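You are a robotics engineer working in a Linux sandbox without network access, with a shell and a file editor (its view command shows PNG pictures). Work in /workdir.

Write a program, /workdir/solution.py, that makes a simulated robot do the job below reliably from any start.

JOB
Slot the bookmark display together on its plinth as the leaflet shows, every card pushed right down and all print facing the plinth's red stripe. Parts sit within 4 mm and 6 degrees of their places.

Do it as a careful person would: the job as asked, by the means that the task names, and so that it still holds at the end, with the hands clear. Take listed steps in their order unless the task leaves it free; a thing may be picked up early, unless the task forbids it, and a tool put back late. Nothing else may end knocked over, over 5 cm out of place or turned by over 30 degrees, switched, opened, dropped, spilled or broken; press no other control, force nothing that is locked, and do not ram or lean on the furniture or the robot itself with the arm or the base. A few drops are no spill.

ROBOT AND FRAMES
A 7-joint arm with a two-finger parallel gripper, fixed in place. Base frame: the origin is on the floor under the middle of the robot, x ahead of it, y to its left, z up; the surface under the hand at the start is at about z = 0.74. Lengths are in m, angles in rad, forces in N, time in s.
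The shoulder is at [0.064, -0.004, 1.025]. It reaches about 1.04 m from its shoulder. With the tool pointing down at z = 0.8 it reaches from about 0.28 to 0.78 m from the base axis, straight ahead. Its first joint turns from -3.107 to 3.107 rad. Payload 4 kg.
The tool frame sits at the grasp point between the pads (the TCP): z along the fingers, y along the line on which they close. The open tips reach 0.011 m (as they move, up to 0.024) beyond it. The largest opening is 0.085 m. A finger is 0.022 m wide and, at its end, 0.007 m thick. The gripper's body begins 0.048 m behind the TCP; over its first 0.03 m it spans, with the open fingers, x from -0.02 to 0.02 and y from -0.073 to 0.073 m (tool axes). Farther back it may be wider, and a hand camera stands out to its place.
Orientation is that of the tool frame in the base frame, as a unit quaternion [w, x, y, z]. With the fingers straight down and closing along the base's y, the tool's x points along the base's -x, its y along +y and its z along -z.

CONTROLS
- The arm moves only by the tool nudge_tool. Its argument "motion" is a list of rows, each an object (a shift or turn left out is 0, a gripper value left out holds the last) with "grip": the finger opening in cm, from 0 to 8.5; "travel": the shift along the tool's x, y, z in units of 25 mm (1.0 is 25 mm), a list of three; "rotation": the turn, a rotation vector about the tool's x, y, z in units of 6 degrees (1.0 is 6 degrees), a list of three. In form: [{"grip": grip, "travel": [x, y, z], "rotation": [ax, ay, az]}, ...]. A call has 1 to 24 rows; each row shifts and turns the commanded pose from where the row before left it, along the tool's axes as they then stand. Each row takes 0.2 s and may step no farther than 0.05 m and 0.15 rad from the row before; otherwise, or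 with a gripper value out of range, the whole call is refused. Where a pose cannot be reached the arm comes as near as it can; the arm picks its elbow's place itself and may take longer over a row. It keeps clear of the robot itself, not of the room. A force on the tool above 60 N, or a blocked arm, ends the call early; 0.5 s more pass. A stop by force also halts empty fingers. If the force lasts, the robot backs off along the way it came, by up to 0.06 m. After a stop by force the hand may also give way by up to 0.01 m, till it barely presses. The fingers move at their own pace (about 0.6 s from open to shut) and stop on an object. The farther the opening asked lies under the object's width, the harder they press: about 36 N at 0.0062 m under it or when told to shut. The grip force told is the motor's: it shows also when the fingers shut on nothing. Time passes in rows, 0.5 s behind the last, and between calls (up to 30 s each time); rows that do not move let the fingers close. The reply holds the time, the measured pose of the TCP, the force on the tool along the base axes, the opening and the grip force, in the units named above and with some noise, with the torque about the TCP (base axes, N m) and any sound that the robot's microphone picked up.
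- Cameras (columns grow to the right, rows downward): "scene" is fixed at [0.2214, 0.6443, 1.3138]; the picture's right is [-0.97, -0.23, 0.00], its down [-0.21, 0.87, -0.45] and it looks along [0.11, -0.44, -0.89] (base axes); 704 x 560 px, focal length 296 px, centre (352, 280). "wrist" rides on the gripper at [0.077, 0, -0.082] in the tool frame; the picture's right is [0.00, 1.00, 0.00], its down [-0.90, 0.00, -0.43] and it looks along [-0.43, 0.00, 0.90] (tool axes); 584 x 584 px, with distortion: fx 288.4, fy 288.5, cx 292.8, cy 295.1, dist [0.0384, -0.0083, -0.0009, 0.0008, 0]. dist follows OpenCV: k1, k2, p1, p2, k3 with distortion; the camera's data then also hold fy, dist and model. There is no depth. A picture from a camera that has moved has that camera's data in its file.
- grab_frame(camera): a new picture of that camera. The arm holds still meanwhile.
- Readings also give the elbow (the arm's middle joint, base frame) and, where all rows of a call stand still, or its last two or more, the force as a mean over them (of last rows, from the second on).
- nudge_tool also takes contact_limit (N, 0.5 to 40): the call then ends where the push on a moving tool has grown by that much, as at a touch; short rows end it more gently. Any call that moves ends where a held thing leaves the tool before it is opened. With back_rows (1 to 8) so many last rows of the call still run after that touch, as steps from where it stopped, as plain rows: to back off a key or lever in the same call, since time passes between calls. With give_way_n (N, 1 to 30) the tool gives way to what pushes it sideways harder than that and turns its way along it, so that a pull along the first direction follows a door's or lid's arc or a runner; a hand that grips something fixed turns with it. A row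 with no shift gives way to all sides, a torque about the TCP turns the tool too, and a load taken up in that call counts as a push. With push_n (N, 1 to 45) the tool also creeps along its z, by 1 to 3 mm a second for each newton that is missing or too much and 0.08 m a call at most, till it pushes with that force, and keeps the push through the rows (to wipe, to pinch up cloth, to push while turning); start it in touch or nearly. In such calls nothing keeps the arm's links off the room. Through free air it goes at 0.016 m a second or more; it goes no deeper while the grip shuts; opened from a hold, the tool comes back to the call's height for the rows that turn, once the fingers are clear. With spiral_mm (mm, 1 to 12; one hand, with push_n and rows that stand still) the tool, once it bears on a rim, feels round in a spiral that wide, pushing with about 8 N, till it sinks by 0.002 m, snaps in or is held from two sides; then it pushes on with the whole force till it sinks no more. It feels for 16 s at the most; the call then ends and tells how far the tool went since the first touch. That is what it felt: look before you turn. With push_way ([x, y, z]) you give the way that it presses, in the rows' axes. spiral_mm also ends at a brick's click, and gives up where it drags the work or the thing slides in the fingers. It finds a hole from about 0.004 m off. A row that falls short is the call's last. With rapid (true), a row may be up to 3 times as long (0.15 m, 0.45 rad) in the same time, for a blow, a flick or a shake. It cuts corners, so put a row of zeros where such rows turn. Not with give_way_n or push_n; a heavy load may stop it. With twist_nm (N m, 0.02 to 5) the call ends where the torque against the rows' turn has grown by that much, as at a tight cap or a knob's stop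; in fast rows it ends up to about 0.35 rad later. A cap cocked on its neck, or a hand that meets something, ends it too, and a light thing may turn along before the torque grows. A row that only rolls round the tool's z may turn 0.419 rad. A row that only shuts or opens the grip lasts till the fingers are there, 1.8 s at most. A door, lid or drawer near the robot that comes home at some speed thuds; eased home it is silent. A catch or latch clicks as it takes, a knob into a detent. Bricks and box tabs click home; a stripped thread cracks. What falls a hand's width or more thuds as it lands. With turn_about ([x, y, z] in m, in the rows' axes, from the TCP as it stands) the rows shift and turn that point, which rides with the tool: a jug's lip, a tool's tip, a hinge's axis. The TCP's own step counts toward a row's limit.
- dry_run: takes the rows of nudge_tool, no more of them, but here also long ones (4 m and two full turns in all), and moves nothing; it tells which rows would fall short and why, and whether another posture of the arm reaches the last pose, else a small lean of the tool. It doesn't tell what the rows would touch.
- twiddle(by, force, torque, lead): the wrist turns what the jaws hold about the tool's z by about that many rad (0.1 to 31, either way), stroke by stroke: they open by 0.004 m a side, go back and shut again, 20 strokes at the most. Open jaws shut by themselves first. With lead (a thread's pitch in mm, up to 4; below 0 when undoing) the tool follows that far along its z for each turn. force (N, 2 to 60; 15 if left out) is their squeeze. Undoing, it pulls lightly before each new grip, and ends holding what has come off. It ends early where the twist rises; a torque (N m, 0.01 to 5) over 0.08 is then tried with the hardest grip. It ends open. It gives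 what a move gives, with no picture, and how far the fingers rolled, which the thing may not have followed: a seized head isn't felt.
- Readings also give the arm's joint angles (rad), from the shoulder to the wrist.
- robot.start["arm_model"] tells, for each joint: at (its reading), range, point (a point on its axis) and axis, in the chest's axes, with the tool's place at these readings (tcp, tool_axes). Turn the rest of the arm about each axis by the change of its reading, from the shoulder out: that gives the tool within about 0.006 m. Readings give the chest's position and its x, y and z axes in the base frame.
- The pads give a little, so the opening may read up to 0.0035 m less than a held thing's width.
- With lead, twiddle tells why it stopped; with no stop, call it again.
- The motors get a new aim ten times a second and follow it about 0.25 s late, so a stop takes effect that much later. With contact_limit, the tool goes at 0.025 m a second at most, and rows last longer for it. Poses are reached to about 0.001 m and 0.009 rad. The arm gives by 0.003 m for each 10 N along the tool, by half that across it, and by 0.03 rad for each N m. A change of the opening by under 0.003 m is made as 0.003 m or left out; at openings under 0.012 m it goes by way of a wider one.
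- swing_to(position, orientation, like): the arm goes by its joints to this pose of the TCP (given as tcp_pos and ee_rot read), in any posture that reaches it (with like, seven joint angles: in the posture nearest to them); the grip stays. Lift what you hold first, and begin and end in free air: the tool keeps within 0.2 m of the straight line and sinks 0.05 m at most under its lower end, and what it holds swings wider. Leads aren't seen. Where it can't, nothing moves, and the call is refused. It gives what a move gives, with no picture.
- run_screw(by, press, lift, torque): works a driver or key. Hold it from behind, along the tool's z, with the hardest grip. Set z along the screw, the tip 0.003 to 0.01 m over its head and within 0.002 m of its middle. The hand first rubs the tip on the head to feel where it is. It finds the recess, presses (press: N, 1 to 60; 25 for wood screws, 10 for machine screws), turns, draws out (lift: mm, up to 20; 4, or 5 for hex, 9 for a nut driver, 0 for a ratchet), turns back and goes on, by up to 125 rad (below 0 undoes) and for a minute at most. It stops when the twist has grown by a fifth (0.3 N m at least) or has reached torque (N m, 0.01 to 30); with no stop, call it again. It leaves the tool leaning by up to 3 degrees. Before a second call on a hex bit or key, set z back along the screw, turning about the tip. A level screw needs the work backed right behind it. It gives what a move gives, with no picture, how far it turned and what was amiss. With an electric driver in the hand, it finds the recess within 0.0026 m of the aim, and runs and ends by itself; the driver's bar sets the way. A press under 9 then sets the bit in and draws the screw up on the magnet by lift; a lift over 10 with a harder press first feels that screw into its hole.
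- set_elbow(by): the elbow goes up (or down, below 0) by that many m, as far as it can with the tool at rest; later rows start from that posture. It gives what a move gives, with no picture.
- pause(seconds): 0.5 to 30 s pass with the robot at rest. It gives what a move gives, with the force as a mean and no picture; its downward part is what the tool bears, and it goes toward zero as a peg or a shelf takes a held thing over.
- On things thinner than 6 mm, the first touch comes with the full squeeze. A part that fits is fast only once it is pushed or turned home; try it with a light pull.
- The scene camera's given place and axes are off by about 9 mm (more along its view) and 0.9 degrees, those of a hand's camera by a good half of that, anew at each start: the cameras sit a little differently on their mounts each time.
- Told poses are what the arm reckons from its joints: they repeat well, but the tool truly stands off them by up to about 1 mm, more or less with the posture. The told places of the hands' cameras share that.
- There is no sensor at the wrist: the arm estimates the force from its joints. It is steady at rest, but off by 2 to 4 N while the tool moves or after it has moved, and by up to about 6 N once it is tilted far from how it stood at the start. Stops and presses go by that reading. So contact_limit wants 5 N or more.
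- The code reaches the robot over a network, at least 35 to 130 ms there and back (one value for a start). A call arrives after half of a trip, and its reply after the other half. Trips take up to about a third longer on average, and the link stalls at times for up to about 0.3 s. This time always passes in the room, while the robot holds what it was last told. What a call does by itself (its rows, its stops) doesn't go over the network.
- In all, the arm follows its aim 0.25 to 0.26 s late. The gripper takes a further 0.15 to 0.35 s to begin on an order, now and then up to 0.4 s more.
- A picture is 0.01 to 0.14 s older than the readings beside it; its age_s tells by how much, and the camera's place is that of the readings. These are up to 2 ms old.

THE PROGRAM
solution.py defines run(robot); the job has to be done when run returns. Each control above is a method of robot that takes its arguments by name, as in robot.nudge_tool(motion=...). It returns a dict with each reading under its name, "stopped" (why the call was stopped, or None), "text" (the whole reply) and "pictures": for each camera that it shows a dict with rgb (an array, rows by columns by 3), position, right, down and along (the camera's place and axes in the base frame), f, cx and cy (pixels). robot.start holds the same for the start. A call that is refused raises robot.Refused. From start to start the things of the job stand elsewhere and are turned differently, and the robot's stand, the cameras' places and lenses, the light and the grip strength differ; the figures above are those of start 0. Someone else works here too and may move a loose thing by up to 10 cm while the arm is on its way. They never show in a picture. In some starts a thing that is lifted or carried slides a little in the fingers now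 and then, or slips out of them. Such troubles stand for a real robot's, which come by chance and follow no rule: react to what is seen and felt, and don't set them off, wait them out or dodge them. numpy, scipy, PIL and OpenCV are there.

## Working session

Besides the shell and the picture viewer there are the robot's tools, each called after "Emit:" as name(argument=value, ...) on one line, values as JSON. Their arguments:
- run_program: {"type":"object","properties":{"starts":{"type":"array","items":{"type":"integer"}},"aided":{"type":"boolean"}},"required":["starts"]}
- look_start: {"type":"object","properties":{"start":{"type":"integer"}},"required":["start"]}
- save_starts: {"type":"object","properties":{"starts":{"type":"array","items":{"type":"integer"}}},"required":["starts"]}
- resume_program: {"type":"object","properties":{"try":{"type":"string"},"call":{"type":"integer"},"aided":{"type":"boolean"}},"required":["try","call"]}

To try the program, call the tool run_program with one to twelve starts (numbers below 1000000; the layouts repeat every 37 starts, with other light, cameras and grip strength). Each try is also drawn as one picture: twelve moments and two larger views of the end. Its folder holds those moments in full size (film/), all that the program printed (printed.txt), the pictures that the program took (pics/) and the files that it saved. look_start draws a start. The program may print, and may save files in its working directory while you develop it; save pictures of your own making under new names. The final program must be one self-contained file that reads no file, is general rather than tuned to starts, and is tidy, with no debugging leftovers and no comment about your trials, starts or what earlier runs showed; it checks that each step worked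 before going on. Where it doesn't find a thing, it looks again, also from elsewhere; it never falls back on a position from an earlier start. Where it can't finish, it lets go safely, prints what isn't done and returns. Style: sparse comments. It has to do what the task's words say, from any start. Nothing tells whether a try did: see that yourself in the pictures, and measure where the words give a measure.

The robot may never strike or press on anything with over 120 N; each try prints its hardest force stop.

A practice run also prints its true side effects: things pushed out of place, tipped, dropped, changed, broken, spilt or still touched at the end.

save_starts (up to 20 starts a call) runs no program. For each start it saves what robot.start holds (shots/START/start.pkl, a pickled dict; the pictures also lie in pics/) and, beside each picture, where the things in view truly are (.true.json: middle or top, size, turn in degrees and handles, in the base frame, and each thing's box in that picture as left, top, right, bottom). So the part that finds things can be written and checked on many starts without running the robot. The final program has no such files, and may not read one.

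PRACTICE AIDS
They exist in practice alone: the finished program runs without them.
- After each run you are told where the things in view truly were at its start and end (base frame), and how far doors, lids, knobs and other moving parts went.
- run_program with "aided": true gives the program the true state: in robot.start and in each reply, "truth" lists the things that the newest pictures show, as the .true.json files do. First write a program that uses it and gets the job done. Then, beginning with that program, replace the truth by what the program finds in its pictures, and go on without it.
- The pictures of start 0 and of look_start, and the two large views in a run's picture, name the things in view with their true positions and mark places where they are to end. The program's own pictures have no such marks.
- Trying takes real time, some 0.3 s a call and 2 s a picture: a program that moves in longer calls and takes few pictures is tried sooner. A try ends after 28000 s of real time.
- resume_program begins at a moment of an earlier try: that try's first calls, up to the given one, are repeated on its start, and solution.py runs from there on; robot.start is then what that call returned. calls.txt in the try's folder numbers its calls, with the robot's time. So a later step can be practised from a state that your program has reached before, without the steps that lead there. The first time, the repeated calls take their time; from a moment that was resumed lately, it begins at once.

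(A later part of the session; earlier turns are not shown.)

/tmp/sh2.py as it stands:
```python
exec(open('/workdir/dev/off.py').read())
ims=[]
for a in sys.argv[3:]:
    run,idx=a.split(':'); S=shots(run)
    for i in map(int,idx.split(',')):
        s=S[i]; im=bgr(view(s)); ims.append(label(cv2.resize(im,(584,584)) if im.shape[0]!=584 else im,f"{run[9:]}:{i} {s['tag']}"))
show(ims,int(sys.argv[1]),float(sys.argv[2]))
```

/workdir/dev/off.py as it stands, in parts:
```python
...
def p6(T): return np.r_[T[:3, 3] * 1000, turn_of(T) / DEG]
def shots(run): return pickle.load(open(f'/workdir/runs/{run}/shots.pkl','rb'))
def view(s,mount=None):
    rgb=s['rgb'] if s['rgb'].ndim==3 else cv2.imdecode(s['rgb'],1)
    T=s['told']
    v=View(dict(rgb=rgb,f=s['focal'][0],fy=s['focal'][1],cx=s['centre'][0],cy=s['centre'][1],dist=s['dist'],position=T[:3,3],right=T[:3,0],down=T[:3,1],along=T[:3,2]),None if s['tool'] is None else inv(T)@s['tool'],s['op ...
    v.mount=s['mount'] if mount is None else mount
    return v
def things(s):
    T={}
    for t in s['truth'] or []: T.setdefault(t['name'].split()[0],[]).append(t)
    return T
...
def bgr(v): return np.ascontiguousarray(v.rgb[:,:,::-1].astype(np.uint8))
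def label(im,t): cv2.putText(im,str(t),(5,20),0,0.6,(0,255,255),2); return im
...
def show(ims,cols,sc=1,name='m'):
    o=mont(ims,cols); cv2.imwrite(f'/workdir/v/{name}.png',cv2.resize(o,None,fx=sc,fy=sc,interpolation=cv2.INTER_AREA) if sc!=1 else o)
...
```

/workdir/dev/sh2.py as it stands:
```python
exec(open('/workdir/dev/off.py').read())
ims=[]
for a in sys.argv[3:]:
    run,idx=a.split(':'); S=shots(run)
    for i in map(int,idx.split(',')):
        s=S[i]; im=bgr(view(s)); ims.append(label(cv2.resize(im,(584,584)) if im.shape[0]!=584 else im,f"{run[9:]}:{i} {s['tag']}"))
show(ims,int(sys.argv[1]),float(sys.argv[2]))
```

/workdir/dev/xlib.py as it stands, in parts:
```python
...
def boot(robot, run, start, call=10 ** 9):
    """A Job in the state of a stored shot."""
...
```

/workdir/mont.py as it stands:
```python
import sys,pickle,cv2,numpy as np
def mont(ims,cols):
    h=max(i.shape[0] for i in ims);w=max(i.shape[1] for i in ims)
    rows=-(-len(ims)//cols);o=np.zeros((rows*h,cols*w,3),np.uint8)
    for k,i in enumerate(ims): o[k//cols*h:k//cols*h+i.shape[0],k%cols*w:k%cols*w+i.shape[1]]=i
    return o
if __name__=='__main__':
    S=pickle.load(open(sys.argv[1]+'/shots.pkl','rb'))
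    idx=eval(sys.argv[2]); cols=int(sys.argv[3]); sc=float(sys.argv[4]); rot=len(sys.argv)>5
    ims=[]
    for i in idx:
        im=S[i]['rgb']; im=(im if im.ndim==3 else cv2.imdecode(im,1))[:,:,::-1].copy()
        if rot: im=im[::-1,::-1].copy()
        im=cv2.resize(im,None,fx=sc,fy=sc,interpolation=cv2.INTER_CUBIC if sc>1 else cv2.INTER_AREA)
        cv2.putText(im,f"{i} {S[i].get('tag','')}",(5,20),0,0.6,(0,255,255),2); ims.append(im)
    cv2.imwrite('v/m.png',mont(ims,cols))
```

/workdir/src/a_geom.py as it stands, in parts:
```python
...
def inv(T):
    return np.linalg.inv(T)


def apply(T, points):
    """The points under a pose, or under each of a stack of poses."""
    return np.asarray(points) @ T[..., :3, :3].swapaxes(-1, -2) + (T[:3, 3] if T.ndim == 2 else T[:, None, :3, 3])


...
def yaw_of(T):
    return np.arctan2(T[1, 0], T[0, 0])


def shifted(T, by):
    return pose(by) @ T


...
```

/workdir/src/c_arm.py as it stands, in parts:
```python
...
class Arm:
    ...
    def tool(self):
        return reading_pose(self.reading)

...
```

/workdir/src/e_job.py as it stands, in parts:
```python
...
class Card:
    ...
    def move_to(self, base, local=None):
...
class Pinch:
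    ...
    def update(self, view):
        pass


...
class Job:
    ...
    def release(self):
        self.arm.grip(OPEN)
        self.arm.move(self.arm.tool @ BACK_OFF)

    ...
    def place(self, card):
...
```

View /workdir/runs/034_start40/film.png

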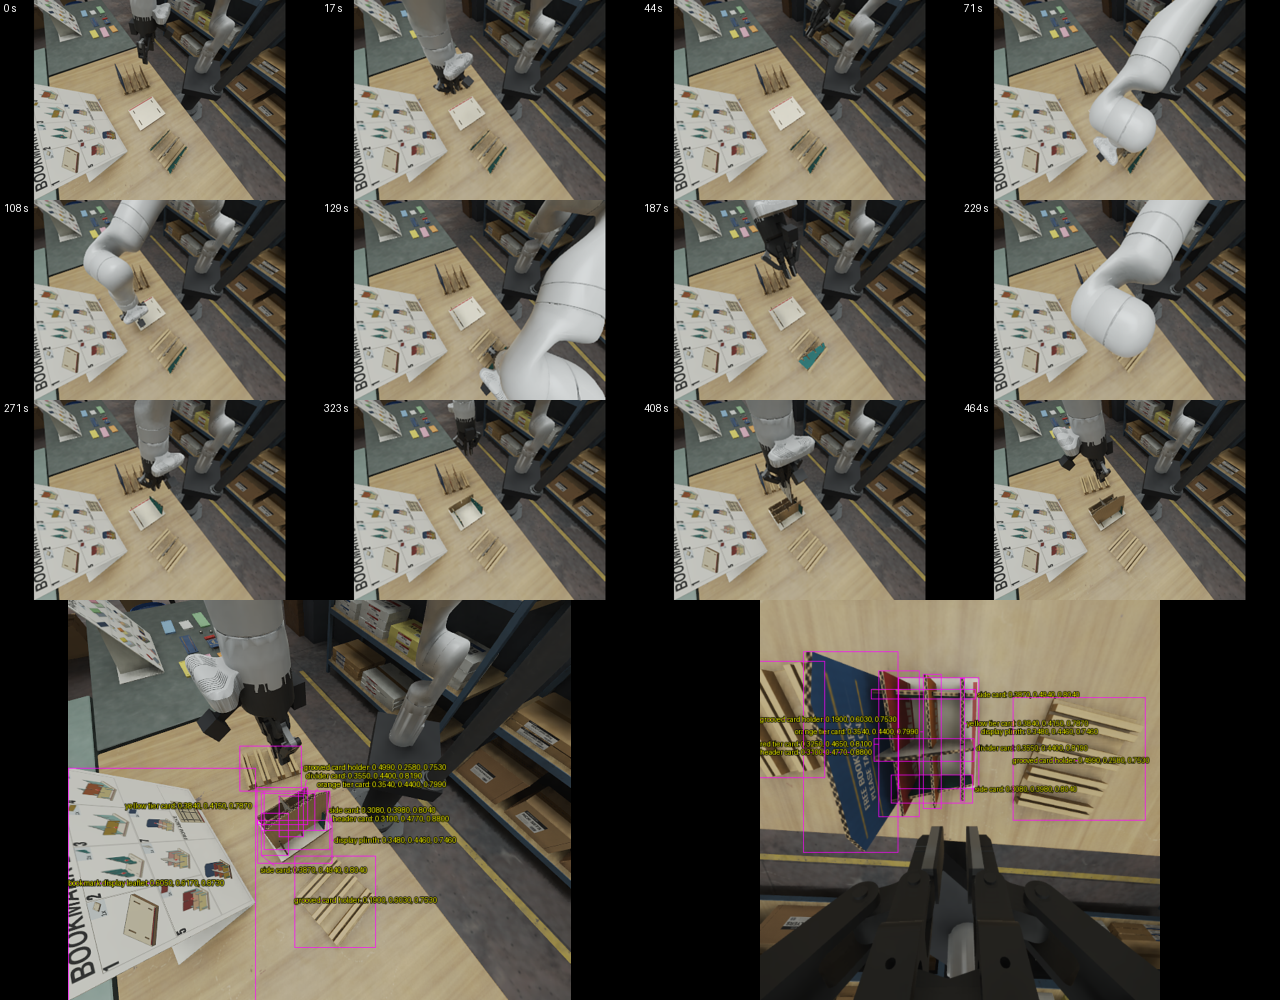

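```bash
cd /workdir && cut -c1-150 runs/034_start40/calls.txt | awk 'NR>20' | grep -n -i -E "left|stop" | head -30; head -5 runs/034_start40/calls.txt
```

```text
1 1.8 s nudge_tool
2 1.8 s grab_frame
3 3.0 s nudge_tool
4 10.5 s swing_to
5 10.6 s grab_frame
```

```bash
cd /workdir && cat > dev/res.py <<'E'

CASES = {'023_start0': 95, '024_start4': 60, '024_start6': 38, '024_start8': 36, '026_start25': 133, '031_start1': 38, '031_start3': 112, '031_start7': 109,
         '031_start9': 88, '031_start12': 163, '031_start15': 136, '031_start16': 181, '031_start18': 62, '031_start20': 111}
def which(robot):
    import glob, json, os
    cases = dict(CASES)
    if os.path.exists('/workdir/dev/cases.json'): cases.update(json.load(open('/workdir/dev/cases.json')))
    def t(r, c): return float(open(f'/workdir/runs/{r}/calls.txt').read().split('\n')[c - 1].split()[1])
    return min(cases, key=lambda r: abs(t(r, cases[r]) - robot.start['time']))
def run(robot):
    r = which(robot)
    job = boot(robot, r, int(r.split('start')[1]))
    card = next(c for c in job.cards if c.name == LAST['card'])
    print(r, card.name)
    card.move_to(None)
    card.pose = shifted(card.pose, (job.arm.tool[:3, 3] - card.middle) * (1, 1, 0))
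    try:
        job.release()
        job.place(card)
    except Unfinished as why:
        print('Not done:', why)
    finally:
        pickle.dump(SHOTS, open('shots.pkl', 'wb'))
        print('t', job.arm.reading['time'], 'calls', LAST['calls'])
E
./mk dev/xlib.py dev/res.py; for r in 023_start0:95 024_start4:60 024_start6:38 024_start8:36 026_start25:133 031_start1:38 031_start3:112 031_start7:109 031_start9:88 031_start12:163 031_start15:136 031_start16:181 031_start18:62 031_start20:111; do echo $r $(sed -n "${r#*:}p" runs/${r%:*}/calls.txt) $(grep DROP runs/${r%:*}/printed.txt | head -1); done
```

```text
023_start0:95 95 176.9 s nudge_tool DROP side card 2 ['watch', 'sight', 'carry'] t 110.9 [0.2291, 0.666, 0.9715] call 55
024_start4:60 60 113.6 s nudge_tool DROP side card 2 ['carry', 'place'] t 112.4 [0.4798, 0.5158, 0.9975] call 59
024_start6:38 38 79.8 s nudge_tool DROP side card 1 ['watch', 'sight', 'carry'] t 78.6 [0.3444, 0.3539, 0.9975] call 37
024_start8:36 36 74.7 s nudge_tool DROP side card 1 ['carry', 'place'] t 73.6 [0.3432, 0.4342, 0.9991] call 35
026_start25:133 133 238.2 s nudge_tool DROP red tier ['carry', 'place'] t 237.0 [0.6123, 0.1399, 1.0215] call 132
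031_start1:38 38 81.0 s nudge_tool DROP side card 1 ['carry', 'place'] t 79.8 [0.3809, 0.4521, 0.9982] call 37
031_start3:112 112 197.8 s nudge_tool DROP orange tier ['carry', 'place'] t 196.5 [0.4711, 0.2738, 0.9943] call 111
031_start7:109 109 188.8 s nudge_tool DROP orange tier ['carry', 'place'] t 187.4 [0.3761, 0.4996, 0.9936] call 108
031_start9:88 88 166.2 s nudge_tool DROP yellow tier ['carry', 'place'] t 164.8 [0.3828, 0.3016, 0.9724] call 87
031_start12:163 163 286.4 s nudge_tool DROP divider ['carry', 'place'] t 285.2 [0.2568, 0.552, 1.03] call 162
031_start15:136 136 240.8 s nudge_tool DROP red tier ['carry', 'place'] t 239.8 [0.5464, 0.238, 1.0239] call 135
031_start16:181 181 277.9 s nudge_tool DROP header ['carry', 'place'] t 276.7 [0.5281, 0.3982, 1.0269] call 180
031_start18:62 62 117.7 s nudge_tool DROP side card 2 ['carry', 'place'] t 116.5 [0.4148, 0.524, 0.998] call 61
031_start20:111 111 198.6 s nudge_tool DROP orange tier ['carry', 'place'] t 197.5 [0.3058, 0.3979, 0.9943] call 110
```

Emit:
resume_program(try="026_start25", call=133, aided=true)

```text
start 25: the program ran to its end; ended at 551 s after 105 calls; force stops 0; side effects: none; picture: runs/035_start25/film.png
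truly, at the start (base frame, m): display plinth middle [0.447, 0.286, 0.746], turned 34.0 degrees; yellow tier card middle [0.519, 0.115, 0.781], turned -75.0 degrees; orange tier card middle [0.566, 0.127, 0.793], turned -75.0 degrees; red tier card middle [0.612, 0.139, 0.804], turned -75.0 degrees; header card middle [0.659, 0.152, 0.818], turned -75.0 degrees; side card middle [0.337, 0.5, 0.809], turned -15.0 degrees; side card middle [0.231, 0.529, 0.809], turned -15.0 degrees; divider card middle [0.281, 0.505, 0.813], turned -15.0 degrees; grooved card holder middle [0.589, 0.133, 0.753], turned -75.0 degrees
truly, at the end (base frame, m): display plinth middle [0.446, 0.286, 0.746], turned 35.0 degrees; yellow tier card middle [0.474, 0.247, 0.787], turned 34.0 degrees; orange tier card middle [0.452, 0.279, 0.799], turned 34.0 degrees; red tier card middle [0.43, 0.31, 0.81], turned 34.0 degrees; header card middle [0.659, 0.152, 0.818], turned -76.0 degrees; side card middle [0.498, 0.321, 0.804], turned 35.0 degrees; side card middle [0.395, 0.251, 0.804], turned 35.0 degrees; divider card middle [0.283, 0.506, 0.813], turned -15.0 degrees; grooved card holder middle [0.589, 0.134, 0.753], turned -76.0 degrees; bookmark display leaflet middle [0.516, 0.589, 0.873], turned -43.0 degrees; grooved card holder middle [0.286, 0.515, 0.753], turned 75.0 degrees
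026_start25 red tier
  seek red tier calls 2-23 77s base None true[-0.3 -0.2  0.2] yaw -0.2 tilt 90/90
  plan cost 3.7 open 0.018 pitch -24 at [85.6  8.6 61.9] askew 0 lean 60 5s
  refused swing_to ['stand', 'rescue', 'place'] it found no way there; nothing moved {'position': [0.5412737724844117, 0.0294426430307973, 1.081], 'orientation': [np.float64(-0.39520112639535115), np.float64(0.5305169262969252), np.float64(0.6845084301251978), np.float64(0.3062940902071826)], 'like': [-0.4609659236816005, 0.7745918388727021, -0.13492960385634545, 1.0917050547856104, -0.7647510269178566, 1.8941370469587493, 2.142718230215129]}
  stop ['stand', 'rescue', 'place'] None call 36
  stand red tier calls 34-39 18s base None 
  rescue red tier calls 23-39 58s base None 
  stop ['look_round', 'seek', 'place'] None call 40
  seek red tier calls 39-55 47s base None true[ 0.3  0.  -0.3] yaw 0.3 tilt 99/99
  plan cost 2.9 open 0.024 pitch -33 at [ 60.    7.7 115. ] askew 0 lean 0 4s
  feel red tier
  stand red tier calls 65-80 38s base 1 
  rescue red tier calls 55-80 86s base 1 
t 550.5 calls 104
```

Emit:
resume_program(try="024_start6", call=38, aided=true)

```text
start 6: the program ran to its end; ended at 256 s after 41 calls; force stops 0; side effects: none; picture: runs/036_start6/film.png
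truly, at the start (base frame, m): display plinth middle [0.386, 0.363, 0.746], turned -178.0 degrees; yellow tier card middle [0.492, 0.091, 0.781], turned -38.0 degrees; orange tier card middle [0.522, 0.129, 0.793], turned -38.0 degrees; red tier card middle [0.551, 0.166, 0.804], turned -38.0 degrees; header card middle [0.581, 0.204, 0.818], turned -38.0 degrees; side card middle [0.256, 0.489, 0.809], turned -23.0 degrees; side card middle [0.155, 0.533, 0.809], turned -23.0 degrees; divider card middle [0.202, 0.502, 0.813], turned -23.0 degrees; grooved card holder middle [0.206, 0.511, 0.753], turned 67.0 degrees
truly, at the end (base frame, m): display plinth middle [0.386, 0.363, 0.746], turned -178.0 degrees; side card middle [0.344, 0.368, 0.815], turned 180.0 degrees; side card middle [0.155, 0.533, 0.809], turned -23.0 degrees; divider card middle [0.202, 0.502, 0.813], turned -24.0 degrees; grooved card holder middle [0.205, 0.511, 0.753], turned 66.0 degrees; bookmark display leaflet middle [0.62, 0.544, 0.873], turned -66.0 degrees
024_start6 side card 1
  seek side card 1 calls 2-41 174s base None true[-1.   0.   2.5] yaw 0.6 tilt 1/1
Not done: the side card 1 fell and was not found
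t 255.8 calls 41
```

Emit:
resume_program(try="031_start3", call=112, aided=true)

```text
start 3: the program ran to its end; ended at 401 s after 81 calls; force stops 0; side effects: none; picture: runs/037_start3/film.png
truly, at the start (base frame, m): display plinth middle [0.35, 0.445, 0.746], turned 50.0 degrees; yellow tier card middle [0.442, 0.215, 0.781], turned -53.0 degrees; orange tier card middle [0.481, 0.244, 0.793], turned -53.0 degrees; red tier card middle [0.519, 0.273, 0.804], turned -53.0 degrees; header card middle [0.557, 0.302, 0.818], turned -53.0 degrees; side card middle [0.234, 0.575, 0.809], turned -31.0 degrees; side card middle [0.139, 0.631, 0.809], turned -31.0 degrees; divider card middle [0.181, 0.594, 0.813], turned -31.0 degrees; grooved card holder middle [0.186, 0.603, 0.753], turned 59.0 degrees; grooved card holder middle [0.5, 0.258, 0.753], turned -53.0 degrees
truly, at the end (base frame, m): display plinth middle [0.351, 0.443, 0.746], turned 48.0 degrees; yellow tier card middle [0.387, 0.411, 0.787], turned 48.0 degrees; orange tier card middle [0.358, 0.438, 0.799], turned 48.0 degrees; red tier card middle [0.525, 0.292, 0.804], turned -65.0 degrees; header card middle [0.569, 0.313, 0.818], turned -65.0 degrees; side card middle [0.393, 0.489, 0.804], turned 48.0 degrees; side card middle [0.31, 0.397, 0.804], turned 48.0 degrees; divider card middle [0.181, 0.594, 0.813], turned -32.0 degrees; grooved card holder middle [0.504, 0.282, 0.753], turned -65.0 degrees; bookmark display leaflet middle [0.605, 0.617, 0.873], turned -37.0 degrees; grooved card holder middle [0.186, 0.603, 0.753], turned 58.0 degrees
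031_start3 orange tier
  seek orange tier calls 2-17 40s base None true[-0.8 -0.2  0.3] yaw 1.1 tilt 31/31
  plan cost 2.0 open 0.016 pitch 12 at [81.3 -3.7 48.4] askew 0 lean 60 3s
  no sight orange tier call 33
  feel orange tier
  stand orange tier calls 27-45 36s base 2 
  rescue orange tier calls 17-45 78s base 2 
t 401.1 calls 81
```

Emit:
resume_program(try="031_start18", call=62, aided=true)

```text
start 18: the program ran to its end; ended at 588 s after 192 calls; force stops 0; side effects: none; picture: runs/038_start18/film.png
truly, at the start (base frame, m): display plinth middle [0.344, 0.482, 0.746], turned -143.0 degrees; yellow tier card middle [0.406, 0.283, 0.781], turned -43.0 degrees; orange tier card middle [0.439, 0.318, 0.793], turned -43.0 degrees; red tier card middle [0.471, 0.354, 0.804], turned -43.0 degrees; header card middle [0.504, 0.389, 0.818], turned -43.0 degrees; side card middle [0.241, 0.609, 0.809], turned -67.0 degrees; side card middle [0.198, 0.71, 0.809], turned -67.0 degrees; divider card middle [0.21, 0.656, 0.813], turned -67.0 degrees; grooved card holder middle [0.22, 0.66, 0.753], turned 23.0 degrees
truly, at the end (base frame, m): display plinth middle [0.344, 0.482, 0.746], turned -143.0 degrees; yellow tier card middle [0.406, 0.283, 0.781], turned -43.0 degrees; orange tier card middle [0.439, 0.318, 0.793], turned -43.0 degrees; red tier card middle [0.471, 0.354, 0.804], turned -43.0 degrees; header card middle [0.504, 0.389, 0.818], turned -43.0 degrees; side card middle [0.295, 0.446, 0.804], turned -143.0 degrees; side card middle [0.394, 0.519, 0.804], turned -143.0 degrees; divider card middle [0.212, 0.655, 0.813], turned -66.0 degrees; grooved card holder middle [0.222, 0.659, 0.753], turned 23.0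 degrees; grooved card holder middle [0.455, 0.336, 0.753], turned -43.0 degrees; bookmark display leaflet middle [0.579, 0.672, 0.873], turned -29.0 degrees
031_start18 side card 2
  seek side card 2 calls 2-23 73s base None true[-0.5  0.8  0. ] yaw -176.9 tilt 90/90
  plan cost 8.5 open 0.029 pitch -52 at [-59.5  18.2  50.9] askew 90 lean 31 2s
  feel side card 2
  no press side card 2 call 50
  feel side card 2
  no press side card 2 call 63
  feel side card 2
  no press side card 2 call 76
  feel side card 2
  no press side card 2 call 89
  feel side card 2
  no press side card 2 call 102
  feel side card 2
  no press side card 2 call 115
  no insert side card 2 call 115
  stand side card 2 calls 34-118 172s base None 
  rescue side card 2 calls 23-118 219s base None 
  seek side card 2 calls 118-134 36s base None true[-1.4 -0.4  0.4] yaw -103.3 tilt 90/90
  plan cost 0.7 open 0.013 pitch 0 at [ 6.9  0.  89.8] askew 0 lean 14 3s
  refused swing_to ['stand', 'rescue', 'place'] it found no way there; nothing moved {'position': [0.2368385088449566, 0.6062340093122738, 1.081], 'orientation': [np.float64(-0.04816017668202323), np.float64(0.9730319475852677), np.float64(0.21190583238721444), np.float64(-0.07736500863219219)], 'like': [1.198030170407676, 0.9174207100224772, -0.0, 0.31364648933898587, -0.19359909921956375, 1.9101707186761214, -0.8338292452908469]}
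  feel side card 2
  stand side card 2 calls 144-159 38s base 1 
  rescue side card 2 calls 134-159 80s base 1 
  feel side card 2
t 588.0 calls 191
```

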